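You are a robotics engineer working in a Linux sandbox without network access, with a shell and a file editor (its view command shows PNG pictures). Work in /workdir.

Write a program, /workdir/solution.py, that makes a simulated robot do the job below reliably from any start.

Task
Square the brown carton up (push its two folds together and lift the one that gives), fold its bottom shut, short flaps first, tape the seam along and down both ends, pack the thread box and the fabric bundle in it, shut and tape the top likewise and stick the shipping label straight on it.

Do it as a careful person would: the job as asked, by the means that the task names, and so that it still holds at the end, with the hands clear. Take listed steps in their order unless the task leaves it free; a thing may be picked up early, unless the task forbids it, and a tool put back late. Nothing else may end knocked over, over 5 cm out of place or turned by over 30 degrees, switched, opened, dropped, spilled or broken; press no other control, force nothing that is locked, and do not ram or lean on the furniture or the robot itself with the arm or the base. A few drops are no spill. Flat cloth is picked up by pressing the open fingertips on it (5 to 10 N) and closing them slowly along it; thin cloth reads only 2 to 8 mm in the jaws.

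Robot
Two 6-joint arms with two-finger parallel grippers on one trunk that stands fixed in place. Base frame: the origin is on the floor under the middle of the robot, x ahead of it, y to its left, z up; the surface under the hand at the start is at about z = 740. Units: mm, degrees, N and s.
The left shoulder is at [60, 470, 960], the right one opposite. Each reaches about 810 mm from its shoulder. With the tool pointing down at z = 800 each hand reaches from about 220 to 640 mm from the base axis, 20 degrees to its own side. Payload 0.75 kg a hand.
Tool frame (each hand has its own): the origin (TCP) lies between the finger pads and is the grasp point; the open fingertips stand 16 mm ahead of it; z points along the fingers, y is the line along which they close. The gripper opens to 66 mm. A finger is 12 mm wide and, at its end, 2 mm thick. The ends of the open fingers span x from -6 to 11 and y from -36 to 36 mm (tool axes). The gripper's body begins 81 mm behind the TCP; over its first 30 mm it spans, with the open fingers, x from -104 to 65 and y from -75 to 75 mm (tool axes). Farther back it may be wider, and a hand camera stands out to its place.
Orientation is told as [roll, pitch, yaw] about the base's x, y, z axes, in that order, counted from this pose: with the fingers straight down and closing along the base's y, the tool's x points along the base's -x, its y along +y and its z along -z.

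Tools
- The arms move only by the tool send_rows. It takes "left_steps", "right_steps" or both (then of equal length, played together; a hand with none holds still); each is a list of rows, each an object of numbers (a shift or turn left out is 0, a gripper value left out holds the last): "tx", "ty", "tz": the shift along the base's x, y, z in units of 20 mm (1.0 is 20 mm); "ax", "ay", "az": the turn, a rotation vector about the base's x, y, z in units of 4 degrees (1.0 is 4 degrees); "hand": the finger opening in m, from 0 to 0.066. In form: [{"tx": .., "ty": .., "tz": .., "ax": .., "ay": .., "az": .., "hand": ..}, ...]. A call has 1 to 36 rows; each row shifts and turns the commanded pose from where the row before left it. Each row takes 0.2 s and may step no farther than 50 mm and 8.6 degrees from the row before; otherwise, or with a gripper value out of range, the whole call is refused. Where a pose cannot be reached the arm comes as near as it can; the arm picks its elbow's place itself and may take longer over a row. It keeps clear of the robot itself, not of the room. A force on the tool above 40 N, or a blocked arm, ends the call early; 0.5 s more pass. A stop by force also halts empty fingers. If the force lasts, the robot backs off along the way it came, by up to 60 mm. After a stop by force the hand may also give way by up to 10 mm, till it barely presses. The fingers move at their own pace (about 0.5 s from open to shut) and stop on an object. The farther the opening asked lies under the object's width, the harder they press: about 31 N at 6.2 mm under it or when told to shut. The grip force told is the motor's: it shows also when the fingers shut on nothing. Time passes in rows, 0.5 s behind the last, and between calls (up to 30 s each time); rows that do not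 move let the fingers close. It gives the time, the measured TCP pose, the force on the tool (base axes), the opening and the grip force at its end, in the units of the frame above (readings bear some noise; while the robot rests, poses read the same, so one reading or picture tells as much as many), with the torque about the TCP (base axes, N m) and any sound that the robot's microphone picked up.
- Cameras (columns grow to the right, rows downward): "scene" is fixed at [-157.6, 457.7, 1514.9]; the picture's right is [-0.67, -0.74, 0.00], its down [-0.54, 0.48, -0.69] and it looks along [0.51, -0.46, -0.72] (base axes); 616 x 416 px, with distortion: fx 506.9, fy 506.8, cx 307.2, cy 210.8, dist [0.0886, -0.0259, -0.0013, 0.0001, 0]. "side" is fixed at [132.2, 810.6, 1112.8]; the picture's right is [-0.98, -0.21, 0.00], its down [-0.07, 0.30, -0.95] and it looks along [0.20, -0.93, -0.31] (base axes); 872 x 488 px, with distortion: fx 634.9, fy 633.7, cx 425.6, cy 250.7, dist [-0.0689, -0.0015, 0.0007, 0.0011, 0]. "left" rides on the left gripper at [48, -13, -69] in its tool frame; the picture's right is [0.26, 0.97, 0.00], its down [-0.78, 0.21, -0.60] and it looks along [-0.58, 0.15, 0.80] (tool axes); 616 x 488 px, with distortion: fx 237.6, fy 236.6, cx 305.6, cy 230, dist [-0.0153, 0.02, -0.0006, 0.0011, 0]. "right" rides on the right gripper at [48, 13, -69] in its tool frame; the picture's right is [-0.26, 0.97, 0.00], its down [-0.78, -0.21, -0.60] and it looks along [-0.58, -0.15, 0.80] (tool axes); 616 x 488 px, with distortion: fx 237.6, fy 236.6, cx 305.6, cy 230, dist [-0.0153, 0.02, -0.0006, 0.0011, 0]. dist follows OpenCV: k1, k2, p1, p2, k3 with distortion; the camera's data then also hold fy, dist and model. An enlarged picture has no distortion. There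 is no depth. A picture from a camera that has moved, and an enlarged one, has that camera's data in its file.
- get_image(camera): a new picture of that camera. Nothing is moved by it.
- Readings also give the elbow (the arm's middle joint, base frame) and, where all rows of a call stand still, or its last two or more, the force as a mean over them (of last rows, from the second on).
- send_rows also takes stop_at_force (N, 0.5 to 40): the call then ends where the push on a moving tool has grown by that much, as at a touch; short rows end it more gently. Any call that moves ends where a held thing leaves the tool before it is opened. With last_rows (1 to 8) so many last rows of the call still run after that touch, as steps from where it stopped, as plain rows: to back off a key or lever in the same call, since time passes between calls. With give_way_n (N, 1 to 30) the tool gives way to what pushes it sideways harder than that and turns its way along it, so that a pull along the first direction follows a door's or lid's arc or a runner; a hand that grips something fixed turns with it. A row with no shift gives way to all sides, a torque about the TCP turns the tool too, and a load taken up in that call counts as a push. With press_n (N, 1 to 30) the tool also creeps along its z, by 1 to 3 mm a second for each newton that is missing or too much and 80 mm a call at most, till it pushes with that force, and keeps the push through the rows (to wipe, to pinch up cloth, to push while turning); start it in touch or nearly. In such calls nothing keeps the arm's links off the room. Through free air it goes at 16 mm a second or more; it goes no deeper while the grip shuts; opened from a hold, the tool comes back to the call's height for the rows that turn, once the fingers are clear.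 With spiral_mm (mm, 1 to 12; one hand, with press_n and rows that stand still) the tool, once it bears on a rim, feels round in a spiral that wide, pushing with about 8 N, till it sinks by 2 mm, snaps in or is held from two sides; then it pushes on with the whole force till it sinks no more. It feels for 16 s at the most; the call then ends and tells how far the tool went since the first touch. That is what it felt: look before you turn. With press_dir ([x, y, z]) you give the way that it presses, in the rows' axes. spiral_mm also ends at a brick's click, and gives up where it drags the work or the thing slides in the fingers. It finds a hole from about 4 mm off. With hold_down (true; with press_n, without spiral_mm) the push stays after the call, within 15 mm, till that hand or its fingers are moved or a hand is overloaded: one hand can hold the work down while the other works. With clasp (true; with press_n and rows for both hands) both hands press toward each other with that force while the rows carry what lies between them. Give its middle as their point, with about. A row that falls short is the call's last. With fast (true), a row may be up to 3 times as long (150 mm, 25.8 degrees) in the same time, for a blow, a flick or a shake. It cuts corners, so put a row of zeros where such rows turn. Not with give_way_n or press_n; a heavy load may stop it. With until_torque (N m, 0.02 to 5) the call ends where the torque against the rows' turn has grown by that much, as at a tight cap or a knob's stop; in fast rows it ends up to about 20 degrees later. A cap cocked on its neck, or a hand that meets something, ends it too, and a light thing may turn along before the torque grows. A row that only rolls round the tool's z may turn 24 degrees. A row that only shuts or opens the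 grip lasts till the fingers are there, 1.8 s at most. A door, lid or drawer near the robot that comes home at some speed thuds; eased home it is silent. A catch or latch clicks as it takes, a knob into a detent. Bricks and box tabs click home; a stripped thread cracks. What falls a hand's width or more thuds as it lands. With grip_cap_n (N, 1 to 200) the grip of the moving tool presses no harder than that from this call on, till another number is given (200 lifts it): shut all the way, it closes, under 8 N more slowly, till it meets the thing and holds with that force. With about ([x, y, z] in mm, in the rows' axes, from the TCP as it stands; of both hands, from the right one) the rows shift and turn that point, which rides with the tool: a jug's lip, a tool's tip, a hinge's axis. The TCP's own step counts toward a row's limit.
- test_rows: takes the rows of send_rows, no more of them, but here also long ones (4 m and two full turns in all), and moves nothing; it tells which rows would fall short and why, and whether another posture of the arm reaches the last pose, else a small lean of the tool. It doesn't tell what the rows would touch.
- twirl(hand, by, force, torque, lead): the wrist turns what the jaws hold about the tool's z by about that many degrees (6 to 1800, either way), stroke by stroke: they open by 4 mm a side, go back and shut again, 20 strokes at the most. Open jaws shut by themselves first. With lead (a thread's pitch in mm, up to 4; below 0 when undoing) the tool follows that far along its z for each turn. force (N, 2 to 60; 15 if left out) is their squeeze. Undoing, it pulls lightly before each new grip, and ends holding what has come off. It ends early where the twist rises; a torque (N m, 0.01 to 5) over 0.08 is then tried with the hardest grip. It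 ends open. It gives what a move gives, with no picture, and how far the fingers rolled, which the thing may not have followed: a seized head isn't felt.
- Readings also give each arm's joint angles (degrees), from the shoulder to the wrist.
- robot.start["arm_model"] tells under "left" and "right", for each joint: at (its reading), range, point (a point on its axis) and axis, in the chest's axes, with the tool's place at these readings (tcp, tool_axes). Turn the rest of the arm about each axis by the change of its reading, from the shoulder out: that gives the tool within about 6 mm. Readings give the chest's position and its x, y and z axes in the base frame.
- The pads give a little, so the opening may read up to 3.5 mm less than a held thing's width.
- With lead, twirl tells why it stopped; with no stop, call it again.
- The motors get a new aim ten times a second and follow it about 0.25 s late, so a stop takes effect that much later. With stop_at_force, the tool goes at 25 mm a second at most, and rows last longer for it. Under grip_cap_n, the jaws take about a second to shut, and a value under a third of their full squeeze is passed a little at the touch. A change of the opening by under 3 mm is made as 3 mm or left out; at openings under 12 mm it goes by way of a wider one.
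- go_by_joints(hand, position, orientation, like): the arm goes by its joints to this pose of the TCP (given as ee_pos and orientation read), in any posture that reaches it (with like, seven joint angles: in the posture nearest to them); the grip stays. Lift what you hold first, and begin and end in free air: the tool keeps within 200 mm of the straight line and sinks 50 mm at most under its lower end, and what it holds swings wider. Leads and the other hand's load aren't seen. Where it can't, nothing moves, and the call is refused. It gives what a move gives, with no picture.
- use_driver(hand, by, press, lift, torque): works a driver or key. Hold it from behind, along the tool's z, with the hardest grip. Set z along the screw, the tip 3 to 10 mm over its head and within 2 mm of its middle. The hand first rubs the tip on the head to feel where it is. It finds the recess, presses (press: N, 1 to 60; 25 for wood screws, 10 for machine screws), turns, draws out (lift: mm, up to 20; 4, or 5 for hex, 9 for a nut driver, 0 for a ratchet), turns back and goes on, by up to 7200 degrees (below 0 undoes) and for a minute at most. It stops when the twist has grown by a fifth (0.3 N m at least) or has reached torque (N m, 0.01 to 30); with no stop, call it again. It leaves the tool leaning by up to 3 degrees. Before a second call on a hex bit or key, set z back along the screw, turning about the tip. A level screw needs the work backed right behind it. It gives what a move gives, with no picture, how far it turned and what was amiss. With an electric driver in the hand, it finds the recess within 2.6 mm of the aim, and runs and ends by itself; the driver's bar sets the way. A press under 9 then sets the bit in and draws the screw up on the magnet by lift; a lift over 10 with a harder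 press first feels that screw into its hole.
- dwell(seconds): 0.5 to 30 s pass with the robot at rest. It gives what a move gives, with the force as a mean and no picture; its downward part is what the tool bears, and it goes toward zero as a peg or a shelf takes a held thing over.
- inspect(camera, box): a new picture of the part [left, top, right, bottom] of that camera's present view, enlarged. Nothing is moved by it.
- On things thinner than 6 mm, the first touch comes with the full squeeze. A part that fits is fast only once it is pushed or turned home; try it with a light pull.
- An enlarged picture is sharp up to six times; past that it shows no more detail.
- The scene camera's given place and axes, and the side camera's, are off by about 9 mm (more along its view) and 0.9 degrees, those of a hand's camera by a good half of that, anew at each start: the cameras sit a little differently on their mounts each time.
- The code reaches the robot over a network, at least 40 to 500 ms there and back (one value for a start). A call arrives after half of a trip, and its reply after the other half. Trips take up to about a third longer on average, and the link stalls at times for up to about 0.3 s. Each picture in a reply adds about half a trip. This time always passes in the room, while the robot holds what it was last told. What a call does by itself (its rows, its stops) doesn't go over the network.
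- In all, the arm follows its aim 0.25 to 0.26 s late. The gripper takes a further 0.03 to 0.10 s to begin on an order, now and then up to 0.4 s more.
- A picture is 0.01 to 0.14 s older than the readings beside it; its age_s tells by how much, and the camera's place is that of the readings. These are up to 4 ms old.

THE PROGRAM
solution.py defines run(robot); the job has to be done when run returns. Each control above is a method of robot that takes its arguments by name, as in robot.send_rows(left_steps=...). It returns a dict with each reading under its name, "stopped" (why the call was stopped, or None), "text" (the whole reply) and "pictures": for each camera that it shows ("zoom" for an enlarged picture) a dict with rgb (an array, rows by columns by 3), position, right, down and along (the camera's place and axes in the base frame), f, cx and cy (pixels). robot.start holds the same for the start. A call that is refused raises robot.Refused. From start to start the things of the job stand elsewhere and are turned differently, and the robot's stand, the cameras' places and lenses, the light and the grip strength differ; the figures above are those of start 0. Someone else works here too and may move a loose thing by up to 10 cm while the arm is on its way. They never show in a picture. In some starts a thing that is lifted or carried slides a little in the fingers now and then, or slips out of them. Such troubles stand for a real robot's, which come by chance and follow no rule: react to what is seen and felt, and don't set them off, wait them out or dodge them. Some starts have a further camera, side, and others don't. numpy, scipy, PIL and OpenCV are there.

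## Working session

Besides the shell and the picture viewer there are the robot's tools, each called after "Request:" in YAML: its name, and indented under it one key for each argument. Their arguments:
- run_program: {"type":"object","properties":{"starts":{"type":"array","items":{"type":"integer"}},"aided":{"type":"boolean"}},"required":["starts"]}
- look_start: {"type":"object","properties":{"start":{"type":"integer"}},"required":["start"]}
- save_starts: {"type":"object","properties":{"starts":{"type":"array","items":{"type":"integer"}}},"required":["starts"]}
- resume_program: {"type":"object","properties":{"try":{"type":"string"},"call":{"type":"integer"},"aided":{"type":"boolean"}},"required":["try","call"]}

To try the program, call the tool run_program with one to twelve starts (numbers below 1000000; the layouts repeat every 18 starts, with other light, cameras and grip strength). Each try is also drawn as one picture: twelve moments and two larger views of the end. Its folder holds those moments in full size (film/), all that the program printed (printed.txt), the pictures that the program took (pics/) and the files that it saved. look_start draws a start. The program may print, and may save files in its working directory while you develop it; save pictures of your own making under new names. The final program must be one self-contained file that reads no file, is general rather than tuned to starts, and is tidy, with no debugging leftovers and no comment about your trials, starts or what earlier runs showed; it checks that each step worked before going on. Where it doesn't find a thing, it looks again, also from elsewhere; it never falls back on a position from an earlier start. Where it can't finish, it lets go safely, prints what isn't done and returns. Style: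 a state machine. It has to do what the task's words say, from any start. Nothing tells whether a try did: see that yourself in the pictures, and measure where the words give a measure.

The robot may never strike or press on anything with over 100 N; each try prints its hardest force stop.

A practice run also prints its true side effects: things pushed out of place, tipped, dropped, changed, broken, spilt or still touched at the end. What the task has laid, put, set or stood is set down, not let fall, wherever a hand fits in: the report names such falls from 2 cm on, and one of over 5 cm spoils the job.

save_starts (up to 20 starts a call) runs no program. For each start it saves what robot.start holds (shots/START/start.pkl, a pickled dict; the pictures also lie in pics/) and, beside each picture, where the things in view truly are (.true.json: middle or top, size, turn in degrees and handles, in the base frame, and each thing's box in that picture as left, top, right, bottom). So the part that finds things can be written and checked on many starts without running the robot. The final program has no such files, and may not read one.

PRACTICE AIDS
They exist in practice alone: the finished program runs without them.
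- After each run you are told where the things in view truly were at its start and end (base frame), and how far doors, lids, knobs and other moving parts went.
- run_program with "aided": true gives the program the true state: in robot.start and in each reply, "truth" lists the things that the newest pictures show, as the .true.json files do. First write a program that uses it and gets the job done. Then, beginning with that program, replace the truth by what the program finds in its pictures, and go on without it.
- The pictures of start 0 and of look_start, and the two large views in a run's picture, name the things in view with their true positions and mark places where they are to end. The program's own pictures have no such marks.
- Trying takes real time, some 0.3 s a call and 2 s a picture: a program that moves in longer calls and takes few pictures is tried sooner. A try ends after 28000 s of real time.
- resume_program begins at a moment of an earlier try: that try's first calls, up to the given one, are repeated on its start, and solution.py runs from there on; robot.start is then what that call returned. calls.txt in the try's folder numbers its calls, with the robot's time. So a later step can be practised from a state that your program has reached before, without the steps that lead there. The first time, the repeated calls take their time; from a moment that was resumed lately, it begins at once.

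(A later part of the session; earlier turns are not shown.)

```bash
cd /workdir && cat src/d_view.py src/e_eyes.py
```

```text
# ---------------------------------------------------------------- fitting faces to pictures

BLUR = 0.7  # pixels by which a thing's colour ends short of its outline


def ramp(values, low, high):
    return np.clip((values - low) / (high - low), 0, 1)


def sample(image, points):
    """The image's values at an array of rows by columns of points."""
    points = points.astype(np.float32)
    return cv2.remap(image, points[..., 0], points[..., 1], cv2.INTER_LINEAR, borderMode=cv2.BORDER_REPLICATE)


def mount_of(hand):
    """Where a hand's camera is meant to sit, in the tool's frame."""
    side = SIDE[hand]
    return Pose((47.8, -13.4 * side, -68.5), axes((-0.577, 0.155 * side, 0.802), x=vec(0.259 * side, 0.966, 0)))


class Calibration:
    """What the pictures have told of each arm's errors, in degrees: six of its joints and three of its camera."""

    def __init__(self):
        blocks = []
        for hand in HANDS:
            q = inverse(hand, Pose((380, 150 * SIDE[hand], 850), DOWN))
            shifts = np.array([forward(hand, q + e[:6]).p - forward(hand, q).p for e in np.eye(9)]) / 5
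            blocks.append(np.linalg.inv(np.diag(vec(1.3, 0.9, 0.8, 2.8, 1.5, 2.6, 0.4, 0.4, 0.4) ** -2) + shifts @ shifts.T))
        self.errors, self.prior = np.zeros(18), block_diag(*blocks)
        self.root = np.linalg.cholesky(self.prior)  # of the errors' covariance
        self.seats = {hand: [] for hand in HANDS}   # the camera's places as the fingertips have shown them

    def of(self, hand, change=0.0):
        return (self.errors + change).reshape(2, 9)[HANDS.index(hand)]

    def mount(self, hand, change=0.0):
        seat = np.median(self.seats[hand], axis=0) if self.seats[hand] else mount_of(hand).p
        return Pose(seat, mount_of(hand).R).turned(self.of(hand, change)[6:], vec(0, 0, TIP))

    def camera(self, hand, read, q):
        """The camera's pose for these readings, and how it sways with what is not known yet."""
        here, *others = [read @ skew(hand, q, self.of(hand, change)[:6]) @ self.mount(hand, change)
                         for change in np.vstack([np.zeros(18), 0.01 * self.root.T])]
        return here, 100 * np.array([np.r_[off.p, turn_of(off.R)] for off in (here.inv() @ other for other in others)]).T

    def learn(self, change, covariance):
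        self.errors = self.errors + self.root @ change
        self.root = np.linalg.cholesky(self.root @ covariance @ self.root.T + 0.003 * self.prior)


class View:
    """A hand camera's picture without its distortion, told apart by colours."""

    def __init__(self, picture, hand, opening, joints, calibration):
        self.f, self.centre = picture["f"], vec(picture["cx"], picture["cy"])
        lens = np.array([[self.f, 0, self.centre[0]], [0, self.f, self.centre[1]], [0, 0, 1]])
        given = lens * [[1, 1, 1], [1, picture.get("fy", self.f) / self.f, 1], [1, 1, 1]]
        rgb = cv2.undistort(np.array(picture["rgb"]), given, np.array(picture.get("dist", np.zeros(5)), float), None, lens)
        self.size = vec(rgb.shape[1], rgb.shape[0])
        read = Pose(picture["position"], axes(picture["along"], x=vec(*picture["right"]))) @ mount_of(hand).inv()
        self.camera, self.sway = calibration.camera(hand, read, joints)
        self.mount, self.play = calibration.mount(hand), np.repeat((2.0, 0.45), 3)
        red, green, blue = np.moveaxis(np.log(cv2.GaussianBlur(rgb.astype(np.float32), (0, 0), 0.7) + 8), 2, 0)
        light, warmth, redness = (red + green + blue) / 3, red - blue, red - green
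        grey = (np.abs(warmth) < 0.3) & (np.abs(redness) < 0.2) & (light > 4.4)
        if grey.mean() > 0.03:
            warmth, redness = warmth - np.median(warmth[grey]), redness - np.median(redness[grey])
        self.shades = np.dstack([light, warmth, redness])
        self.colours = {"brown": ramp(warmth, 0.28, 0.55) * ramp(redness, 0.85, 0.65), "red": ramp(redness, 0.55, 0.85),
                        "teal": ramp(redness, -0.2, -0.45), "white": ramp(light, 4.4, 5.3) * ramp(np.abs(warmth), 0.6, 0.4),
                        "black": ramp(light, 4.55, 4.15) * ramp(np.abs(warmth), 0.6, 0.35)}
        fingers = cv2.dilate(self.paint(self.mount.inv()(finger_faces(opening, 62))), np.ones((9, 9), np.uint8)) > 0
        robot = (fingers | (self.colours["black"] > 0.6)).astype(np.float32)
        self.hidden = {**dict.fromkeys(self.colours, robot), "white": fingers.astype(np.float32), "black": 0 * robot}
        self.rgb = rgb

    def seen_from(self, camera, play=(0.5, 0.3)):
        """The same picture with the camera's pose known but for this play, in mm and degrees."""
        view = copy(self)
        view.camera, view.sway, view.play = camera, 0 * self.sway, np.repeat(play, 3)
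        return view

    def project(self, points):
        """Where points of the camera's frame lie in the picture."""
        return self.centre + self.f * points[..., :2] / np.maximum(points[..., 2:], 4)

    def paint(self, faces):
        mask = np.zeros(self.size[::-1].astype(int), np.uint8)
        for face in self.project(faces):
            cv2.fillConvexPoly(mask, np.round(face * 16).astype(np.int32), 1, shift=4)
        return mask

    def depth(self, faces, points):
        """How far off the nearest of the faces is behind each of these points of the picture."""
        rays = np.column_stack([(points - self.centre) / self.f, np.ones(len(points))])
        normals = np.cross(faces[:, 1] - faces[:, 0], faces[:, 2] - faces[:, 1])
        offsets = np.sum(normals * faces[:, 0], axis=1)
        sides = np.cross(faces, np.roll(faces, -1, axis=1)) * np.sign(offsets)[:, None, None]
        slopes = normals @ rays.T
        inside = (sides @ rays.T >= 0).all(axis=1) & (slopes != 0)
        return np.where(inside, offsets[:, None] / np.where(inside, slopes, 1), np.inf).min(axis=0)

    def edges(self, faces):
        """Points on the visible edges: their shares of the corners, places, normals, and whether they are outline."""
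        corners = faces.reshape(-1, 3)
        index = np.arange(len(corners)).reshape(faces.shape[:2])
        a, b = index.ravel(), np.roll(index, -1, axis=1).ravel()
        length = np.linalg.norm(self.project(corners[a]) - self.project(corners[b]), axis=1)
        counts = np.ceil(np.minimum(length / 7, 60)).astype(int)
        a, b = np.repeat(a, counts), np.repeat(b, counts)
        share = np.concatenate([(np.arange(n) + 0.5) / max(n, 1) for n in counts])[:, None]
        spots = corners[a] + share * (corners[b] - corners[a])
        points = self.project(spots)
        normals = (self.project(spots + 1e-3 * (corners[b] - corners[a])) - points) @ [[0, -1], [1, 0]]
        normals /= np.linalg.norm(normals, axis=1, keepdims=True) + 1e-12
        here, before, behind = self.depth(faces, np.vstack([points, points + 2.5 * normals, points - 2.5 * normals])).reshape(3, -1)
        before, behind = np.isfinite(before), np.isfinite(behind)
        keep = (spots[:, 2] > 25) & (here > spots[:, 2] - 3) & (before | behind) & (np.abs(points - self.size / 2) < self.size / 2 - 9).all(axis=1)
        normals[before] *= -1
        return (a[keep], b[keep], share[keep]), points[keep], normals[keep], (before != behind)[keep]

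    def outline(self, faces):
        """Points on the faces' outline, in the camera's frame, and their normals in the picture."""
        (a, b, share), _, normals, outline = self.edges(faces)
        corners = faces.reshape(-1, 3)
        return (corners[a] + share * (corners[b] - corners[a]))[outline], normals[outline]

    def steps(self, colour, points, normals, outline, reach):
        """How much like an edge the picture is at each pixel along the normals; nan where that can't be seen."""
        spots = points[:, None] + (np.arange(-reach - 2, reach + 3) - BLUR * outline[:, None])[..., None] * normals[:, None]
        like, shades, hidden = (sample(image, spots) for image in (self.colours[colour], self.shades, self.hidden[colour]))

        def drop(v):
            return (v[:, :-4] + 1.5 * v[:, 1:-3] - 1.5 * v[:, 3:-1] - v[:, 4:]) / 2.5

        contrast = np.minimum(np.linalg.norm(drop(shades), axis=2), 0.7)
        steps = np.where(outline[:, None], np.minimum(drop(like) + 0.5 * contrast, 3 * drop(like)),
                         1.5 * (colour != "black") * contrast * np.maximum(like[:, :-4], like[:, 4:]))
        return np.where(hidden[:, :-4] + hidden[:, 2:-2] + hidden[:, 4:] > 0.3, np.nan, steps)

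    def match(self, faces, colour):
        """How well faces in the camera's frame explain the picture: the evidence, and the outline's points found and sought."""
        _, points, normals, outline = self.edges(faces)
        if not len(points):
            return 0.0, 0, 0
        steps = self.steps(colour, points, normals, outline, 1).max(axis=1)
        seen = np.isfinite(steps)
        area = ((2 * self.colours[colour] - 1) * (1 - self.hidden[colour]))[self.paint(faces) > 0].sum()
        return area / 80 + np.sum(np.minimum(steps[seen], 0.7) - 0.14), np.sum(steps[seen & outline] > 0.25), np.sum(seen & outline)


class Fit:
    """A shape with its edges moved onto those in the views, and the cameras as they fit best.

    An edge is looked for within each of the reaches in turn. The more trust, the less the given values change.
    """

    def __init__(self, shape, values, views, reaches=(22, 16, 12, 8, 5, 4, 3), after=None, trust=1.0):
        self.shape, self.views, self.spreads = shape, views, shape.spreads / trust
        count, plays = len(values), block_diag(*(np.diag(view.play) for view in views))
        sways = [np.hstack([view.sway, play]) for view, play in zip(views, np.split(plays, len(views)))]
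        self.change = np.r_[np.zeros(count), after.change[count:] if after else np.zeros(sways[0].shape[1])]
        self.covariance = np.eye(len(self.change))
        for reach in (*reaches, None):
            self.values = values + self.change[:count] * self.spreads
            offs = [sway @ self.change[count:] for sway in sways]
            self.cameras = [view.camera @ Pose(off[:3], turn(off[3:])) for view, off in zip(views, offs)]
            if reach:
                self.improve(sways, reach)
        evidence, self.found, self.sought = self.judge(self.values)
        self.merit = evidence * self.found

    def improve(self, sways, reach):
        count = len(self.values)
        trials = np.array([self.shape.faces(self.values + step * self.spreads) for step in 1e-3 * np.eye(count + 1, count, -1)])
        slopes, misses, weights = [np.zeros((0, len(self.change)))], [[]], [[]]
        for view, camera, sway in zip(self.views, self.cameras, sways):
            local = camera.inv()(trials)
            local = np.vstack([local, [Pose(e[:3], turn(e[3:])).inv()(local[0]) for e in 1e-3 * np.eye(6)]])
            (a, b, share), points, normals, outline = view.edges(local[0])
            if not len(points):
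                continue
            steps = np.nan_to_num(view.steps(self.shape.colour, points, normals, outline, reach + 1))
            inner = steps[:, 1:-1]
            peaks = np.where((inner >= steps[:, :-2]) & (inner >= steps[:, 2:]), inner, 0)
            best = np.argmax(np.minimum(peaks, 0.6) * (1 - 0.6 * np.abs(np.arange(-reach, reach + 1)) / reach), axis=1)
            rows = np.arange(len(best))
            before, peak, behind = (steps[rows, best + i] for i in range(3))
            corners = local.reshape(len(local), -1, 3)
            spots = view.project(corners[1:, a] + share * (corners[1:, b] - corners[1:, a]))
            moved = 1e3 * np.sum((spots - points) * normals, axis=2).T
            slopes.append(np.hstack([moved[:, :count], moved[:, count:] @ sway]))
            misses.append(best - reach + np.clip(0.5 * (before - behind) / np.minimum(before - 2 * peak + behind, -1e-3), -0.5, 0.5))
            weights.append(ramp(peaks[rows, best], 0.1, 0.4) * np.where(outline, 0.12, 0.05 if reach < 10 else 0.01))
        slopes, misses, weights, step = np.vstack(slopes), np.concatenate(misses), np.concatenate(weights), 0 * self.change
        for scale in (reach, reach / 2, reach / 3, reach / 4):
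            weighted = slopes.T * weights / (1 + ((misses - slopes @ step) / scale) ** 2)
            self.covariance = np.linalg.inv(weighted @ slopes + np.eye(len(step)))
            step = self.covariance @ (weighted @ misses - self.change)
        self.change = self.change + step

    def judge(self, values):
        """The evidence for these values in all views, and which share is found of how many points of the outline."""
        faces = self.shape.faces(values)
        evidence, found, sought = np.sum([view.match(camera.inv()(faces), self.shape.colour)
                                          for view, camera in zip(self.views, self.cameras)], axis=0)
        return evidence, found / (sought + 5), sought

    def in_sight(self):
        """Which share of the corners is in the picture and clear of the fingers, in the best view."""
        corners = self.shape.faces(self.values)[:, :4].reshape(1, -1, 3)
        return max(1 - sample(np.pad(view.hidden["white"], 1, constant_values=1), 1 + view.project(camera.inv()(corners))).mean()
                   for view, camera in zip(self.views, self.cameras))

    def refined(self):
        """Tries each of the shape's hinges at all its angles, and fits again."""
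        values = self.values
        for index, angles in self.shape.ranges.items():
            trials = [values] + [np.r_[values[:index], angle, values[index + 1:]] for angle in angles]
            values = max(trials, key=lambda trial: self.judge(trial)[0])
        return max(self, Fit(self.shape, values, self.views, (12, 8, 5, 4, 3), self), key=lambda fit: fit.merit)


def candidates(faces, views, colour, low, high, yaws, count):
    """The likeliest x, y and yaw, within a part of the table, of faces that are given at x, y and yaw 0."""
    middles = faces.mean(axis=1, keepdims=True)
    inner = (middles + 0.75 * (faces[:, ::faces.shape[1] // 4] - middles)).reshape(-1, 3)
    places = np.array([(x, y, 0) for x in np.arange(low[0], high[0], 10) for y in np.arange(low[1], high[1], 10)])
    scores = np.zeros((len(yaws), len(places)))
    for view in views:
        hidden = view.hidden[colour]
        like = np.pad(view.colours[colour] * (1 - hidden) + 0.35 * hidden, 1, constant_values=0.35)
        shifts = (places - places.mean(axis=0)) @ view.camera.R
        for score, yaw in zip(scores, yaws):
            seen_from = view.camera.inv() @ Pose(places.mean(axis=0), rz(yaw))
            spots, normals = view.outline(seen_from(faces))
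            some = slice(None, None, 1 + len(spots) // 40)
            spots, outward = spots[some], np.pad(normals[some], ((0, 0), (0, 1)))
            for sign, points in ((0.4, seen_from(inner)), (0.6, spots - 7 * outward), (-1, spots + 9 * outward)):
                if len(points):
                    score += sign * sample(like, 1 + view.project(shifts[:, None] + points)).mean(axis=1)
    found = []
    for _ in range(count):
        k, i = np.unravel_index(scores.argmax(), scores.shape)
        found.append(vec(*places[i, :2], yaws[k]))
        scores[np.ix_(np.abs(wrap(yaws - yaws[k])) < 25, np.linalg.norm(places - places[i], axis=1) < 40)] = -9
    return found


def vantage(target, azimuth, elevation, distance):
    """The tool pose from which a hand's camera sees the target just over the fingertips."""
    back = rz(azimuth) @ (cos(elevation), 0, sin(elevation))
    R = axes(-back, x=rz(azimuth) @ (sin(elevation), 0, -cos(elevation))) @ ry(17)
    return Pose(target + distance * back - R @ (48, 0, -69), R)
# ---------------------------------------------------------------- looking

MIDDLE = vec(410, -15, 830)  # of the space in front of the robot
CARTON_VANTAGES = ((138, 55, 430), (160, 62, 430), (110, 50, 410), (150, 42, 420))  # azimuth, elevation, distance
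SIDE_VANTAGES = (((410, 330), 175, 470), ((580, 340), 170, 430), ((330, 300), 150, 400), ((500, 200), 140, 420), ((520, 450), 195, 420))


def search(shapes, views, middle, reach):
    """The best fit of any of the shapes within reach of a place on the table."""
    fits = []
    for shape in shapes:
        yaws = np.arange(0, shape.period, 10.0) - 130
        for usual in shape.usual:
            places = candidates(shape.faces(np.r_[0, 0, 0, usual]), views, shape.colour, middle[:2] - reach, middle[:2] + reach,
                                yaws, shape.period // 180 + 1 if usual else 8)
            fits += [Fit(shape, np.r_[place, usual], views) for place in places]
    return max((fit.refined() for fit in sorted(fits, key=lambda fit: -fit.merit)[:3]), key=lambda fit: fit.merit)


class Eyes:
    """Finds things with the hands' cameras, and learns the arms' errors from each find."""

    def __init__(self, robot, arms):
        self.robot, self.arms, self.calibration = robot, arms, Calibration()
        self.seen = {}  # the newest fit of each thing

    def view(self, hand):
        picture = self.robot.get_image(camera=hand)["pictures"][hand]
        opening, seats = self.arms.opening[hand], self.calibration.seats[hand]
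        if opening > WIDE - 2 and len(seats) < 5:
            view = View(picture, hand, opening, self.arms.joints[hand], self.calibration)
            fingers = Held(lambda _: finger_faces(opening), "black", np.zeros(0))
            fits = [Fit(fingers, np.zeros(0), [view.seen_from(mount_of(hand).shifted(shift), (6, 0.01))])
                    for shift in np.vstack([np.zeros(3), 7 * np.eye(3), -7 * np.eye(3)])]
            best = max(fits, key=lambda fit: fit.merit)
            if best.found > 0.6:
                seats.append(best.cameras[0].p)
        return View(picture, hand, opening, self.arms.joints[hand], self.calibration)

    def views_from(self, hands, target, azimuth, elevation, distance):
        self.arms.travel({h: vantage(target, SIDE[h] * azimuth, elevation, distance) for h in hands}, dict.fromkeys(hands, WIDE))
        return [self.view(h) for h in hands]

    def pose(self, name):
        return self.seen[name].shape.pose(self.seen[name].values)

    def accept(self, name, fit):
        """Keeps a fit and what it has shown of the arms."""
        errors = slice(len(fit.values), len(fit.values) + 18)
        self.calibration.learn(fit.change[errors], fit.covariance[errors, errors])
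        for hand in HANDS:
            self.arms.correct(hand, self.calibration.of(hand)[:6])
        self.seen[name] = fit
        if name == "carton":
            place = flat_pose(*fit.values[:3])
            corners = place.inv()(fit.shape.faces(fit.values)).reshape(-1, 3)
            middle = (corners.min(axis=0) + corners.max(axis=0)) * (0.5, 0.5, 0)
            self.arms.obstacle = place @ Pose(middle), corners.max(axis=0) - middle + 2
        return self.pose(name)

    def carton(self, stances, possible, hands):
        """Finds the carton in one of the stances, or else in any possible one, and tells in which."""
        place = self.pose("carton").p if "carton" in self.seen else MIDDLE
        self.arms.obstacle = flat_pose(*place[:2], 0), vec(190, 215, max(TALLEST[stance] for stance in stances))
        for attempt, angles in enumerate(CARTON_VANTAGES):
            views = self.views_from(hands, MIDDLE, *angles)
            known = "carton" in self.seen and not attempt
            fit = search([STANCES[s] for s in (stances if attempt < 2 else possible)], views, place, 140 if known else 230)
            if fit.found > 0.72 - 0.04 * attempt and fit.in_sight() > 0.5:
                self.accept("carton", fit)
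                return next(stance for stance, shape in STANCES.items() if shape is fit.shape)
        raise Trouble("the carton is not to be seen")

    def thing(self, name, hand, closely=True):
        """Finds a thing on a hand's side of the table."""
        shape = THINGS[name]
        places = [(vec(x, SIDE[hand] * y, shape.height), azimuth, distance) for (x, y), azimuth, distance in SIDE_VANTAGES]
        if name in self.seen:
            places.insert(0, (self.pose(name).p, None, 330))
        for attempt in range(8):
            if not places:
                break
            target, azimuth, distance = places.pop(0)
            near = azimuth is None
            if near:
                azimuth = 180 + SIDE[hand] * heading(target - shoulder(hand))
                target = target - rz(SIDE[hand] * (azimuth - 180)) @ (30, 0, 0)
            if ease(hand, vantage(target, SIDE[hand] * azimuth, 60, distance)) > 0:
                fit = search([shape], self.views_from([hand], target, azimuth, 60, distance), target, 150 if near else 300)
                if fit.found > 0.62 and fit.in_sight() > 0.7:
                    pose = self.accept(name, fit)
                    if near or not closely or np.linalg.norm(pose.p - target) < 60:
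                        return pose
                    places.insert(0, (pose.p, None, 330))
                    closely = False
        raise Trouble("the %s is not to be seen" % name)

    def again(self, name, hands):
        """Looks at a thing from where the hands are. Gives its pose, or None if it is not seen near where it was."""
        last, views = self.seen[name], [self.view(h) for h in hands]
        fit = max((Fit(last.shape, last.values, views, reaches, trust=2.5) for reaches in ((12, 8, 5, 4, 3), (34, 24, 16, 10, 6, 4, 3))),
                  key=lambda fit: fit.merit)
        return self.accept(name, fit) if fit.found > 0.55 else None

    def shows_inside(self, name):
        """Whether a thing's colour is seen through the mouth of the carton as it was last found."""
        fit, pixels = self.seen["carton"], 0
        mouth = self.pose("carton")(box_faces((*-HALF, 0), (*HALF, 0))[4:])
        for view, camera in zip(fit.views, fit.cameras):
            pixels += np.sum(view.paint(camera.inv()(mouth)) * (view.colours[THINGS[name].colour] > 0.6))
        return pixels > 60

    def taped_share(self):
        """Which share of the seam is more orange than the flaps beside it, on the carton as it was last found."""
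        fit = self.seen["carton"]
        along, across = np.meshgrid(np.arange(-95, 96, 10.0), (-10, 0, 10, -58, -48, 48, 58))
        points, taped = self.pose("carton")(np.dstack([along, across, np.full_like(along, CARD)])), False
        for view, camera in zip(fit.views, fit.cameras):
            warmth = sample(view.shades, view.project(camera.inv()(points)))[..., 1]
            taped = taped | (np.median(warmth[:3], axis=0) - np.median(warmth[3:], axis=0) > 0.25)
        return taped.mean()

    def stuck_label(self):
        """The label's pose on the carton as it was last found, or None if it is not seen on it."""
        fit, box = self.seen["carton"], self.pose("carton")
        views = [view.seen_from(camera) for view, camera in zip(fit.views, fit.cameras)]
        label = max((Fit(STUCK_LABEL, np.r_[box((x, y, 0))[:2], box.yaw], views) for x in (-25, 0, 25) for y in (0, 30)),
                    key=lambda fit: fit.merit)
        pose = STUCK_LABEL.pose(label.values)
        return pose if label.found > 0.6 and (np.abs(box.inv()(pose.p))[:2] < HALF).all() else None

    def gun_hold(self):
        """The right tool's pose in the frame of the tape gun that it holds."""
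        view = self.view("right")
        view = view.seen_from(view.mount)
        held = Held(lambda v: gun_hold(v[0], (v[1], -18, v[2])).inv()(gun_faces()), "red", vec(2.5, 10, 2.5))
        best = max((Fit(held, vec(GUN_PITCH, along, 0), [view]) for along in (-66, -54)), key=lambda fit: fit.merit)
        if best.found < 0.5:
            raise Trouble("the tape gun does not sit in the hand as it should")
        return gun_hold(best.values[0], (best.values[1], -18, best.values[2]))

    def gun_error(self, box, gun):
        """By how much, in the shut carton's axes, the left camera sees the gun's roller off from where it is taken to be."""
        view, faces = self.view("left"), box(carton_faces(90, [90] * 4))
        carton = max((Fit(Held(lambda _: faces, "brown", np.zeros(0)), np.zeros(0), [view.seen_from(view.camera, (12, 3))], reaches)
                      for reaches in ((22, 16, 12, 8, 5, 4, 3), (45, 34, 24, 16, 10, 6, 4, 3))), key=lambda fit: fit.merit)
        if carton.found < 0.65:
            return None
        view, warmth = view.seen_from(carton.cameras[0], (0.1, 0.05)), view.shades[..., 1]
        board = np.median(warmth[view.paint(view.camera.inv()(faces)) * view.colours["brown"] > 0.6])
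        view.colours, view.hidden = {"orange": ramp(warmth - board, 0.15, 0.4)}, {"orange": view.hidden["white"]}
        web = Held(lambda v: gun.turned(box.R @ v[3:], gun(ROLLER)).shifted(box.R @ v[:3])(web_faces()), "orange", vec(12, 15, 6, 3, 1, 3))
        roller = max((Fit(web, vec(x, y, 0, 0, 0, 0), [view], (24, 16, 10, 6, 4, 3)) for x in (-8, 8) for y in (-15, 0, 15)),
                     key=lambda fit: fit.merit)
        return roller.values[:3] if roller.found > 0.55 else None
```

```bash
cd /workdir && cat dev/te.py dev/ex.py dev/t4.py dev/dry.py; cat solution.py
```

```text
"""dev wrappers: logging eyes/job, state snapshots for resuming"""
import traceback,json
def parse(T):
    B=tube(T); end='top' if B.R[2,2]>0 else 'bottom'; yaw=wrap(B.yaw+45,180)-45
    H=Pose(B.p+(0,0,50.5),rz(yaw)); ang={}
    for n,t in T.items():
        if n.endswith(end+' flap'):
            q=H.inv()(t['pivot']); ang[('left' if q[1]>0 else 'right') if abs(q[1])>40 else ('far' if q[0]>0 else 'near')]=t['now']
    return H,ang,end,np.degrees(np.arccos(abs(B.R[2,2])))
def true_tube(T):
    if 'brown carton' in T: t=T['brown carton']; return vec(*t['centre'][:2],t['yaw']+90,wall(T))
    a,b=[vec(*T['brown carton front %s flap'%e]['centre']) for e in('bottom','top')]; return vec(*((a+b)/2)[:2],heading(b-a),wall(T))
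def true_box(T):
    H,ang,end,tilt=parse(T); return vec(*H.p[:2],H.yaw,wall(T),*[ang.get(k,999) for k in FLAPS]),end,tilt
TNAMES={'thread box':'thread box','label':'shipping label','fabric bundle':'fabric bundle','tape gun':'red tape gun'}
def truthline(T,name,stance):
    try:
        if name!='carton': t=T[TNAMES[name]]; return I(t['centre'][:2])+' '+I(t['yaw']+90*(name=='label'))
        if stance=='lying': return I(true_tube(T))
        if stance=='tipped': B=tube(T); return I(B.p)+' z '+I(100*B.R[:,2])
        v,end,tilt=true_box(T); return I(v).replace('999','?')+(f' tilt {tilt:.0f} z {parse(T)[0].p[2]:.0f}' if tilt>1.5 else '')
    except Exception: return ''
def true_roller(T):
    try:
        t=T['red tape gun']; B=parse(T)[0]; d=B.R.T@(vec(*t['centre'])-vec(*t['handles'][0])); c=B.inv()(t['centre'])
        psi=np.degrees(np.arctan2(-d[0],-d[2]))+10.4; side=np.degrees(np.arcsin(d[1]/np.linalg.norm(d)))
        return I(c+rx(side)@ry(psi)@NOSE_DOWN@ROLLER-(0,0,CARD))+f' psi {psi:.0f} side {side:.0f} box {I(B.p)} {B.yaw:.0f}'
    except Exception: return ''
_Eyes,_Job=Eyes,Job
class Stop(Exception): pass
class Tap:
    def __init__(s,robot): s.r=robot; s.pics={}; s.T={}
    def get_image(s,camera):
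        o=s.r.get_image(camera=camera); s.pics[camera]=o['pictures'][camera]
        for t in o.get('truth',[]): s.T[t['name']]=t
        return o
class Eyes(_Eyes):
    state=''; n=0
    def __init__(s,robot,arms): _Eyes.__init__(s,Tap(robot),arms)
    def save(s,tag):
        t=s.robot; T=t.T
        if t.pics:
            with open('looks.pkl','ab') as f: pickle.dump(dict(tag=tag,state=s.state,n=t.r._n,pics=t.pics,at={h:(p.p,p.R) for h,p in s.arms.reading.items()},joints=dict(s.arms.joints),opening=dict(s.arms.opening),truth=T,cal=(s.calibration.errors,s.calibration.root,{h:list(v) for h,v in s.calibration.seats.items()}),seen={k:(skey(f.shape),f.values) for k,f in s.seen.items()}),f)
            s.n+=1
        t.pics={}; t.T={}; return T
    def views_from(s,*a):
        if s.save('missed'): print('   (no find)')
        return _Eyes.views_from(s,*a)
    def accept(s,name,fit):
        n=s.n; T=s.save(name); r=_Eyes.accept(s,name,fit); k=skey(fit.shape)
        print(f'   L{n} {k[:6]} {I(fit.values)} f{fit.found:.2f}/{fit.sought:.0f} | T',truthline(T,name,k)); return r
    def again(s,name,hands):
        r=_Eyes.again(s,name,hands)
        if not r: print(f'   L{s.n} NOT SEEN AGAIN',truthline(s.save('lost'),name,skey(s.seen[name].shape)))
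        return r
    def gun_hold(s):
        try: H=_Eyes.gun_hold(s)
        finally: n=s.n; T=s.save('gun_hold')
        t=T.get('red tape gun'); G=s.arms.at['right']@H.inv()
        print(f'   L{n} gun alpha',I(heading((-H.R[2,2],H.R[0,2]))),'tcp',I(H.p),'centre',I(G.p),'| T',t and t['centre']); return H
    def gun_error(s,box,gun):
        er=_Eyes.gun_error(s,box,gun); n=s.n; T=s.save('gun_error')
        print(f'   L{n} roller est',I(box.inv()(gun(ROLLER))-(0,0,CARD)),'err',er is not None and I(er),'| T',true_roller(T)); return er
    def snap(s,tag,hands=HANDS):
        for h in hands: s.robot.get_image(h)
        print(f'   L{s.n} snap',tag); return s.save(tag)
def skey(shape): return next(k for k,v in {**STANCES,**THINGS,'stuck':STUCK_LABEL}.items() if v is shape)
def _plain(o):
    if isinstance(o,Pose): return ('POSE',o.p,o.R,o.push)
    if isinstance(o,dict): return {k:_plain(v) for k,v in o.items()}
    if isinstance(o,tuple): return tuple(_plain(v) for v in o)
    return o
def _posed(o):
    if isinstance(o,tuple) and len(o)==4 and isinstance(o[0],str) and o[0]=='POSE': return Pose(*o[1:])
    if isinstance(o,dict): return {k:_posed(v) for k,v in o.items()}
    if isinstance(o,tuple): return tuple(_posed(v) for v in o)
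    return o
OPT={}
class Job(_Job):
    def __init__(s,robot):
        _Job.__init__(s,robot); s.first=None
        if robot.start['t']>1: s.restore(robot)
    def snapshot(s,state):
        a,e=s.arms,s.eyes
        d=dict(t=a.reply['t'],n=s.robot._n,state=state.__name__,pos={h:a.reading[h].p for h in HANDS},job={k:v for k,v in s.__dict__.items() if k not in('robot','arms','eyes','first','roller')},aim=a.aim,obstacle=a.obstacle,
               drives={h:d.__dict__ for h,d in a.drives.items()},cal=e.calibration.__dict__,seen={k:(skey(f.shape),f.values) for k,f in e.seen.items()})
        with open('states.pkl','ab') as f: pickle.dump(_plain(d),f)
    def restore(s,robot):
        f=open(f"/workdir/runs/{OPT['resume'][0]}/states.pkl",'rb'); L=[]
        while True:
            try: L.append(pickle.load(f))
            except EOFError: break
        d=_posed([x for x in L if x['n']==OPT['resume'][1]][-1]); a,e=s.arms,s.eyes
        s.__dict__.update(d['job']); a.obstacle=d['obstacle']; e.calibration.__dict__.update(d['cal'])
        for h in HANDS: a.drives[h].__dict__.update(d['drives'][h])
        a.read(robot.start); a.aim=d['aim']; s.first=globals()[OPT.get('first',d['state'])]
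        for k,(key,v) in d['seen'].items(): e.seen[k]=type('F',(),dict(shape={**STANCES,**THINGS}[key],values=v,views=[],cameras=[]))()
        print('restored',d['state'],'off',[I(a.reading[h].p-d['pos'][h]) for h in HANDS])
    def note(s,tag):
        if callable(tag):
            s.eyes.state=tag.__name__; s.snapshot(tag)
            print('==',tag.__name__,'#',s.robot._n,'t',I(s.arms.reply['t']))
            if (tag.__name__,s.end) in OPT.get('until',()) or s.retries>=OPT.get('limit',9) and tag not in(look_at_carton,start_over) or s.arms.reply['t']>OPT.get('seconds',1e9): raise Stop()
            return
        if s.eyes.state in('line_up_gun','tape_far_half','tape_near_half') and s.roller.lag is not None:
            print(f'  {tag}#{s.robot._n} lag',I(s.roller.lag),'Fl',I(s.arms.force['left']),'Fr',I(s.arms.force['right']),'| T',true_roller({t['name']:t for t in s.arms.reply.get('truth',[])}),*s.arms.sounds)
        else: show(s.arms,'  '+tag)
        if tag in OPT.get('snaps',()) or tag=='trouble':
            T=s.eyes.snap(tag)
            if T and 'carton' in s.eyes.seen: print('      T',truthline(T,'carton',skey(s.eyes.seen['carton'].shape)))
        if tag in OPT.get('shots',()) or tag=='trouble': zoom(s.robot,'scene',(410,-40,860),430)
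_run=run
def go(robot,**kw):
    log(); robot=Rec(robot); OPT.update(kw)
    try:
        if 'resume' in kw:
            src=open('/workdir/src/z_run.py').read(); src=src[src.index('def run('):].replace('def run(','def run2(').replace('    while state ','    state = job.first\n    while state ')
            exec(src,globals()); run2(robot)
        else: _run(robot)
        print('RETURNED')
    except Stop: print('STOPPED')
    except Exception: print(traceback.format_exc()[-900:])
"""experiment helpers on top of src/"""
import sys,glob,os,pickle,time
sys.path.insert(0,'/workdir/dev')
for f in sorted(glob.glob('/workdir/src/*.py')): exec(compile(open(f).read(),f,'exec'))
import xl
from xl import Rec,log,zoom,brief
np.set_printoptions(precision=1,suppress=True,linewidth=170)
def I(v): return ' '.join(str(int(round(x))) for x in np.ravel(v))
def show(A,tag='',hands=HANDS):
    t=f"{tag}#{getattr(A.robot,'_n','')}"
    for h in hands: t+=f" | {h[0]} tip {I(A.tip(h))} lead {I(A.lead(h))} F {I(A.force[h])} g{A.opening[h]:.0f}"
    print(t)
def truth(A,tag='',cams=('side',),extra=()):
    T={}
    for c in cams:
        for t in A.robot.get_image(camera=c).get('truth',[]): T[t['name']]=t
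    brief({'truth':list(T.values())},'   T '+tag)
    for n,t in T.items():
        if any(e in n for e in extra): print('     ',{k:v for k,v in t.items() if k not in('box','shut_open','moves')})
    return T
def startno(): return int(os.getcwd().split('start')[-1])
def wall(T):
    for n in('left wall','right wall'):
        if 'brown carton '+n in T: return T['brown carton '+n]['now']
    return 180-T['brown carton back wall']['now']
def lean(h,t,x): return axes((0,-SIDE[h]*sin(t),-cos(t)),x=x)
def tube(T):
    """carton pose from truth: x along long side (left wall +), y front->back, z to the top flaps; skew"""
    g=lambda n: vec(*T['brown carton'+n]['centre']) if 'brown carton'+n in T else None
    f,b,l,r=g(''),g(' back wall'),g(' left wall'),g(' right wall')
    c=(f+b)/2 if f is not None and b is not None else (l+r)/2
    y=unit(b-f) if f is not None and b is not None else None
    x=unit(l-r) if l is not None and r is not None else unit(l-c) if l is not None else unit(c-r)
    z=unit(np.cross(x,y)); return Pose(c,axes(z,x=x))
def tb(A,tag,cams=('scene','side')):
    T={}
    for c in cams:
        for t in A.robot.get_image(camera=c).get('truth',[]): T[t['name']]=t
    s=' '.join(''.join(w[0] for w in n.replace('back','k').split()[2:])+f"={t['now']:.0f}" for n,t in sorted(T.items()) if n.startswith('brown carton') and 'now' in t and (abs(t['now'])>1.5))
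    try: B=tube(T); print('   T',tag,'c',I(B.p),'x',I(100*B.R[:,0]),'z',I(100*B.R[:,2]),s); T['B']=B
    except Exception as e: print('   T',tag,s,'nopose')
    return T
def gunpose(A,T,tag=''):
    """gun pose from truth (centre, handle point) and the closing axis; returns it and the tool's pose in it"""
    t=T.get('red tape gun')
    if t is None: print('     no gun'); return None,None
    c=vec(*t['centre']); d=c-vec(*t['handles'][0]); y=-A.at['right'].R[:,1]
    z=unit(np.cross(d,y)); R=axes(z,x=d)@rz(-heading((88,17))); G=Pose(c,R); H=G.inv()@A.at['right']
    print('     gun',tag,'roller',I(G(ROLLER)),'x',I(100*R[:,0]),'z',I(100*R[:,2]),'tilt',t['tilt'],'tcp in gun',I(H.p),'alpha',I(heading((-H.R[2,2],H.R[0,2]))),'twist',I(np.degrees(np.arcsin(H.R[0,1]))))
    return G,H
exec(compile(open('/workdir/dev/te.py').read(),'te.py','exec'))
exec(open('/workdir/dev/dry.py').read())
j=DryJob(); Q=len(sys.argv)>1; holds_gun=lambda job: True
j.put('tape gun',452,-366,9); j.put('thread box',401,275,-87); j.put('fabric bundle',568,-511,-1); j.put('label',611,275,0)
def step(key,*v,skip='',n=1):
    j.put(key,*v); s=dry(j,look_at_carton,quiet=True) if 0 else look_at_carton(j)
    for _ in range(n): s=dry(j,s,skip=skip,quiet=Q)
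step('lying',445,40,-20,2); step('lying',430,22,0,2); step('lying',430,12,0,22); step('lying',430,-60,0,88)
step('bottom',385,0,-90,88,0,0,-5,-5)
for end,x,y in(('bottom',396,-50),('top',418,-42)):
    if end=='top': step('tipped',452,-28,-3,0,0,0,0); step('top',402,-30,-4,90,0,0,0,0); step(end,x,y,-23,88,-22,-32,-5,-5,skip='TF');step(end,x,y,-23,88,-22,-32,-5,-5,skip='TF')
    step(end,x,y,-23,88,-22,-32,-5,-5); step(end,x,y,-23,88,-22,-32,76,76); step(end,x-80,y+50,-10,88,53,53,80,80); step(end,x+70,y+50,-3,88,53,53,80,80); step(end,x,y,-23,88,53,53,80,80);  j.put(end,x,y,-23,90,90,90,90,90)
    dry(j,hand_over,quiet=Q); dry(j,take_gun,skip='G',quiet=Q); dry(j,line_up_gun,quiet=Q); dry(j,tape_far_half,quiet=Q); dry(j,tape_near_half,quiet=Q); dry(j,leave_seam,quiet=Q); dry(j,return_gun,skip='G',quiet=Q)
    step(end,x,y,-23,90,90,90,90,90,skip='F',n=1+(end=='top'))
WORLD['stuck']=label_place(j.box); step('top',x,y,-23,90,90,90,90,90); print(look_at_carton(j),j.undone())
"""dry run: perfect robot, nominal eyes; prints ease / clearances per state"""
exec(open('/workdir/dev/obst.py').read())
class DryRobot:
    class Refused(Exception): pass
    def __init__(s): s.start=pickle.load(open('/workdir/shots/0/start.pkl','rb')); s._n=0
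    def dwell(s,seconds): pass
class Always(list):
    def __contains__(s,x): return x=='rip' or (x=='snap' and s.cut)
    cut=False
class DryArms(Arms):
    def play(s,paths,grips=None,**o):
        n=max(map(len,paths.values()))
        for h,g in (grips or {}).items(): s.opening[h]=max(g,s.held)
        for i in range(n):
            for h,p in paths.items(): s.aim[h]=s.at[h]=p[min(i,len(p)-1)]
            s.trace.append((dict(s.aim),dict(s.opening),set(paths),s.tag))
        s.time+=0.2*n+0.9; return True
    def feel(s,*a,**k): s.time+=5; return True
class FakeFit:
    found=1; change=np.zeros(40); covariance=np.eye(40); views=cameras=[]
    def __init__(s,key,values): s.shape={**STANCES,**THINGS}[key]; s.values=vec(*values)
    def in_sight(s): return 1
WORLD={}
def search(shapes,views,middle,reach):
    k=skey(shapes[0]); return WORLD['carton' if k in STANCES else k]
class DryEyes(_Eyes):
    def view(s,h): pass
    def again(s,name,hands): return s.pose(name)
    def gun_hold(s): return gun_hold()
    def gun_error(s,*a): return np.zeros(3)
    def taped_share(s): return 1
    def stuck_label(s): return WORLD.get('stuck')
    def shows_inside(s,n): return True
class DryJob(_Job):
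    def __init__(s,**kw):
        _Job.__init__(s,DryRobot()); s.eyes=DryEyes(s.robot,s.arms); s.arms.__class__=DryArms; a=s.arms; a.trace=[]; a.time=0; a.tag=''; a.held=0; a.sounds=Always(); s.__dict__.update(kw)
    def must(s,*a): pass
    def note(s,t): s.arms.tag=t
    def put(s,key,*values):
        WORLD['carton' if key in STANCES else key]=FakeFit(key,values)
        if key in STANCES: s.stances=(key,)
def dry(job,state,skip=(),below=15,things=None,quiet=False):
    a=job.arms; a.trace=[]; a.time=0; a.tag='^'; nxt=state(job); O={k:v for k,v in (things or obstacles()).items() if not any(k.startswith(x) for x in skip)}
    E={}; C={}; D=(999,'')
    for aims,op,moved,tag in a.trace[::2]:
        for h in moved:
            e=ease(h,aims[h]); E[h[0]]=min(E.get(h[0],(99,'')),(int(e),tag))
            if not quiet and (aims[h](HAND_OUTLINE)[:,2].min()<860 or aims[h].p[0]>520):
                for k,v in clear(h,aims[h],O,op[h],False,below).items(): C[h[0]+k]=min(C.get(h[0]+k,(99,'')),(v,tag))
        if not quiet: D=min(D,(hands_apart(aims['left'],aims['right'],op['left'],op['right']),tag))
    print(state.__name__,'->',nxt and nxt.__name__,'t',int(a.time),'ease',E,*(() if quiet else ('apart',D,C)))
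    return nxt
exec(open('/workdir/dev/ex.py').read())
def run(robot): go(robot,limit=4,seconds=1200,snaps=('pregrasp','label over','label laid','drawn','wiped','opened','out','pressed'),shots=('wiped','cut'))
```

```bash
cd /workdir/runs && for s in 24 17; do echo "--- $s"; grep -A0 -E '^  (hover|far top|over|on top|mid|side|off|round|edge|wall|cut)#|roller est|tape_.*:' 082_start$s/log.txt | grep -v ' tip ' | cut -c1-170 | head -60; done
```

```text
--- 24
   L30 roller est 29 2 26 err -4 0 -2 | T 27 3 24 psi -15 side 1 box 403 -60 916 -22
  hover#254 lag 0 -2 0 Fl 0 0 24 Fr 14 15 4 | T 27 3 24 psi -15 side 1 box 403 -60 916 -22
--
  far top#262 lag 9 0 1 Fl 1 0 21 Fr 24 13 4 | T 122 -1 -11 psi -14 side 1 box 403 -60 916 -22 rip rip rip
  over#267 lag 2 2 2 Fl 1 -4 23 Fr -1 -1 -12 | T 92 1 19 psi -15 side 1 box 403 -60 916 -22
--
  on top#271 lag 3 0 1 Fl 1 2 22 Fr -12 -10 2 | T 89 1 10 psi -13 side 0 box 404 -58 916 -22 rip
--
   L31 roller est 45 0 12 err -9 1 -2 | T 38 -1 10 psi -12 side -1 box 404 -58 916 -22
--
   L32 roller est 23 0 12 err -12 0 -6 | T 18 -2 10 psi -13 side -1 box 404 -58 916 -22
  mid#276 lag -8 0 0 Fl 0 1 23 Fr 11 11 13 | T 16 -2 10 psi -12 side -1 box 404 -58 916 -22 rip rip rip
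--
  side#282 lag -8 0 0 Fl 7 -5 26 Fr 8 10 11 | T 15 -3 10 psi -12 side -1 box 404 -58 916 -22
--
  off#286 lag -4 -1 -2 Fl 3 -1 26 Fr 2 1 11 | T -97 -4 10 psi -23 side -2 box 404 -58 916 -22 rip rip rip rip
--
  round#291 lag 1 -1 -1 Fl 1 -1 26 Fr -1 3 0 | T -121 1 -11 psi -68 side -0 box 404 -58 916 -22
--
  edge#293 lag -1 4 1 Fl -1 1 23 Fr -8 9 -8 | T -121 3 -21 psi -65 side 2 box 404 -58 916 -22 rip
--
  wall#295 lag -2 1 -1 Fl 3 -2 26 Fr -8 4 0 | T -121 5 -55 psi -64 side 2 box 404 -58 916 -22 rip rip rip
  cut#298 lag -4 -5 4 Fl -7 5 23 Fr -2 15 -1 | T -131 11 -55 psi -26 side 3 box 404 -58 916 -22
--
--
   L62 roller est 31 -2 24 err False | T 29 -2 22 psi -14 side 0 box 420 -37 842 -21
  hover#466 lag 1 2 2 Fl 1 1 25 Fr -1 -1 -12 | T 29 -2 22 psi -14 side 0 box 420 -37 842 -21 snap
   L63 roller est 31 -1 27 err False | T 29 -2 25 psi -14 side 0 box 420 -37 842 -21
  hover#468 lag 1 1 -1 Fl 0 1 25 Fr -2 -3 -12 | T 28 -2 24 psi -14 side 0 box 420 -37 842 -21 snap
   L64 roller est 31 -1 21 err -7 -2 -2 | T 29 -2 18 psi -14 side 0 box 420 -37 842 -21
  hover#472 lag 1 1 5 Fl 0 1 24 Fr 13 15 2 | T 28 -2 18 psi -14 side 0 box 420 -37 842 -21 snap
--
  far top#481 lag 9 -1 0 Fl 0 -1 24 Fr 5 -4 -12 | T 120 0 -11 psi -12 side -1 box 420 -37 842 -21 rip rip rip
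  over#486 lag -1 2 0 Fl 0 1 25 Fr 14 11 -2 | T 99 2 21 psi -16 side 1 box 420 -37 842 -21
--
  on top#488 lag 2 3 0 Fl 0 1 25 Fr -4 -6 8 | T 92 1 10 psi -15 side 0 box 420 -37 842 -21 rip
--
   L65 roller est 41 1 12 err False | T 39 4 10 psi -15 side 0 box 420 -37 842 -21
--
   L66 roller est 19 0 12 err False | T 17 3 10 psi -15 side 0 box 420 -37 842 -21
  mid#493 lag -2 0 0 Fl 0 0 25 Fr 11 10 11 | T 16 3 10 psi -14 side 0 box 420 -37 842 -21 rip rip rip rip
--
  side#498 lag -2 0 0 Fl 9 -6 25 Fr 7 8 9 | T 15 2 10 psi -15 side 0 box 420 -37 842 -21 rip
--
  off#502 lag -3 0 1 Fl 4 -3 26 Fr 3 1 12 | T -91 0 10 psi -27 side -1 box 420 -37 842 -21 rip rip rip rip rip
--
  round#507 lag 4 -1 0 Fl 2 -1 26 Fr 0 -2 -1 | T -121 7 -17 psi -67 side 2 box 420 -37 842 -21
--
  edge#509 lag 2 1 1 Fl -9 6 24 Fr -12 20 -9 | T -122 13 -26 psi -64 side 4 box 420 -37 842 -21 rip
--
  wall#511 lag 0 2 2 Fl -11 8 24 Fr -7 -10 1 | T -122 13 -61 psi -65 side 3 box 423 -38 842 -20 rip rip snap rip
tape_near_half: the tape did not stick to the near end
--
--
   L76 roller est 37 1 27 err -6 -3 2 | T 35 -3 29 psi -15 side 0 box 425 -36 842 -19
  hover#556 lag -1 -1 -1 Fl 0 0 24 Fr -9 -11 -9 | T 35 -3 29 psi -15 side 0 box 425 -36 842 -19 rip rip snap rip snap
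   L77 roller est 35 -2 25 err False | T 39 -3 27 psi -15 side -0 box 425 -36 842 -19
  hover#558 lag 2 2 1 Fl 0 0 24 Fr -13 -14 -13 | T 37 -4 26 psi -14 side -1 box 425 -36 842 -19 rip rip snap rip snap
   L78 roller est 36 1 26 err 0 0 0 | T 38 0 27 psi -14 side 0 box 425 -36 842 -19
  hover#560 lag 0 -1 0 Fl 0 0 25 Fr -12 -15 -11 | T 38 -2 27 psi -14 side -1 box 425 -36 842 -19 rip rip snap rip snap
--- 17
   L22 roller est 33 -1 24 err -3 -8 2 | T 32 -10 28 psi -15 side -2 box 392 -66 916 -23
  hover#154 lag -1 1 2 Fl 0 0 23 Fr 7 8 -3 | T 31 -10 28 psi -15 side -2 box 392 -66 916 -23
   L23 roller est 32 0 28 err -2 4 -1 | T 34 0 29 psi -15 side -1 box 392 -66 916 -23
  hover#156 lag 0 0 -2 Fl 0 1 22 Fr -9 -12 -12 | T 34 0 29 psi -15 side -1 box 392 -66 916 -23
--
  far top#162 lag 12 -2 -1 Fl -2 4 21 Fr 5 -3 -11 | T 122 -9 -7 psi -14 side -3 box 392 -66 916 -24 rip rip rip
  over#166 lag -1 1 0 Fl 0 -1 24 Fr -1 -2 -11 | T 93 -7 23 psi -15 side -2 box 392 -66 916 -24
--
  on top#168 lag 2 3 1 Fl 0 0 23 Fr 5 4 17 | T 88 -12 11 psi -14 side -3 box 392 -64 916 -23 rip
--
   L24 roller est 38 -1 11 err -2 1 6 | T 32 -8 11 psi -13 side -3 box 392 -64 916 -23
--
   L25 roller est 16 0 11 err -10 0 -2 | T 8 -9 11 psi -13 side -3 box 392 -64 916 -23
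  mid#173 lag 1 0 1 Fl 0 0 24 Fr 8 8 12 | T 8 -9 11 psi -13 side -3 box 392 -64 916 -23 rip rip rip rip
--
  side#178 lag 1 0 1 Fl 0 0 23 Fr 3 3 5 | T 7 -8 11 psi -13 side -3 box 392 -64 916 -23
--
  off#182 lag -2 -2 4 Fl -1 0 23 Fr 0 -12 1 | T -94 -11 10 psi -26 side -5 box 394 -60 916 -23 rip rip rip
--
  round#187 lag -1 2 0 Fl -1 1 24 Fr 4 -9 -2 | T -134 -2 -15 psi -68 side -2 box 394 -60 916 -23
--
  edge#189 lag -8 3 -2 Fl 5 -4 25 Fr -5 6 -9 | T -121 -2 -11 psi -69 side -3 box 394 -60 916 -23 rip
--
  wall#191 lag -10 0 -4 Fl -2 2 23 Fr -5 2 1 | T -121 3 -49 psi -67 side -2 box 394 -60 916 -23 rip rip rip
  cut#194 lag -9 -3 3 Fl -2 2 24 Fr -1 13 -4 | T -127 2 -50 psi -29 side -1 box 394 -60 916 -23
--
--
   L53 roller est 28 1 24 err -1 -12 5 | T 30 -8 29 psi -15 side -1 box 423 -40 842 -17
  hover#356 lag 0 -1 2 Fl 0 0 22 Fr 12 13 -1 | T 30 -8 29 psi -15 side -1 box 423 -40 842 -17 snap
   L54 roller est 27 -1 28 err -2 3 1 | T 31 2 29 psi -15 side -1 box 423 -40 842 -17
  hover#359 lag 1 1 -2 Fl 1 0 22 Fr -6 -7 -5 | T 33 0 28 psi -15 side -2 box 423 -40 842 -17 snap
--
  far top#367 lag 14 0 0 Fl -1 2 22 Fr 8 0 -11 | T 119 -4 -11 psi -14 side -2 box 423 -40 842 -17 rip rip rip
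  over#370 lag -1 -1 1 Fl -1 4 23 Fr 17 15 2 | T 95 -2 19 psi -16 side -2 box 423 -40 842 -17
--
  on top#372 lag 2 3 0 Fl -1 4 22 Fr 9 6 16 | T 91 -4 10 psi -16 side -2 box 423 -40 842 -17 rip
--
   L55 roller est 36 -1 12 err -2 0 8 | T 31 -4 11 psi -15 side -3 box 423 -40 842 -17
--
   L56 roller est 13 -1 12 err -8 -2 -3 | T 8 -3 11 psi -15 side -3 box 423 -40 842 -17
  mid#377 lag 1 1 0 Fl -1 2 24 Fr 10 9 9 | T 8 -3 11 psi -15 side -3 box 423 -40 842 -17 rip rip rip rip
--
  side#383 lag 1 1 0 Fl 0 2 24 Fr 5 4 6 | T 5 -4 11 psi -14 side -3 box 423 -40 842 -17
--
  off#387 lag 15 4 8 Fl -2 1 25 Fr 1 0 -1 | T -126 -7 1 psi -20 side -4 box 423 -40 842 -17 rip rip rip rip
--
  round#392 lag 1 -1 -1 Fl -1 2 26 Fr 3 -10 -1 | T -136 4 -15 psi -68 side -3 box 423 -40 842 -17
--
  edge#395 lag -9 5 -2 Fl 7 -5 24 Fr -4 0 -9 | T -119 0 -11 psi -69 side -4 box 423 -40 842 -17 rip
--
  wall#397 lag -14 1 1 Fl -7 6 23 Fr -3 -11 0 | T -120 4 -58 psi -67 side -4 box 423 -40 842 -17 rip rip rip snap rip
tape_near_half: the tape did not stick to the near end
--
--
   L66 roller est 35 1 27 err -1 -8 4 | T 35 -10 32 psi -15 side -2 box 425 -38 842 -16
  hover#445 lag -1 -1 -1 Fl 0 1 23 Fr 13 14 0 | T 36 -11 32 psi -16 side -2 box 425 -38 842 -16 rip rip rip snap rip snap
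   L67 roller est 33 2 25 err 1 0 -1 | T 37 -2 26 psi -16 side -1 box 425 -38 842 -16
  hover#449 lag 0 -2 1 Fl 0 0 23 Fr 4 4 1 | T 37 -2 26 psi -16 side -1 box 425 -38 842 -16 rip rip rip snap rip snap
--
  far top#457 lag 12 -2 -3 Fl 1 -5 21 Fr 17 8 -4 | T 121 -6 -7 psi -15 side -2 box 425 -38 842 -16 rip rip rip
```

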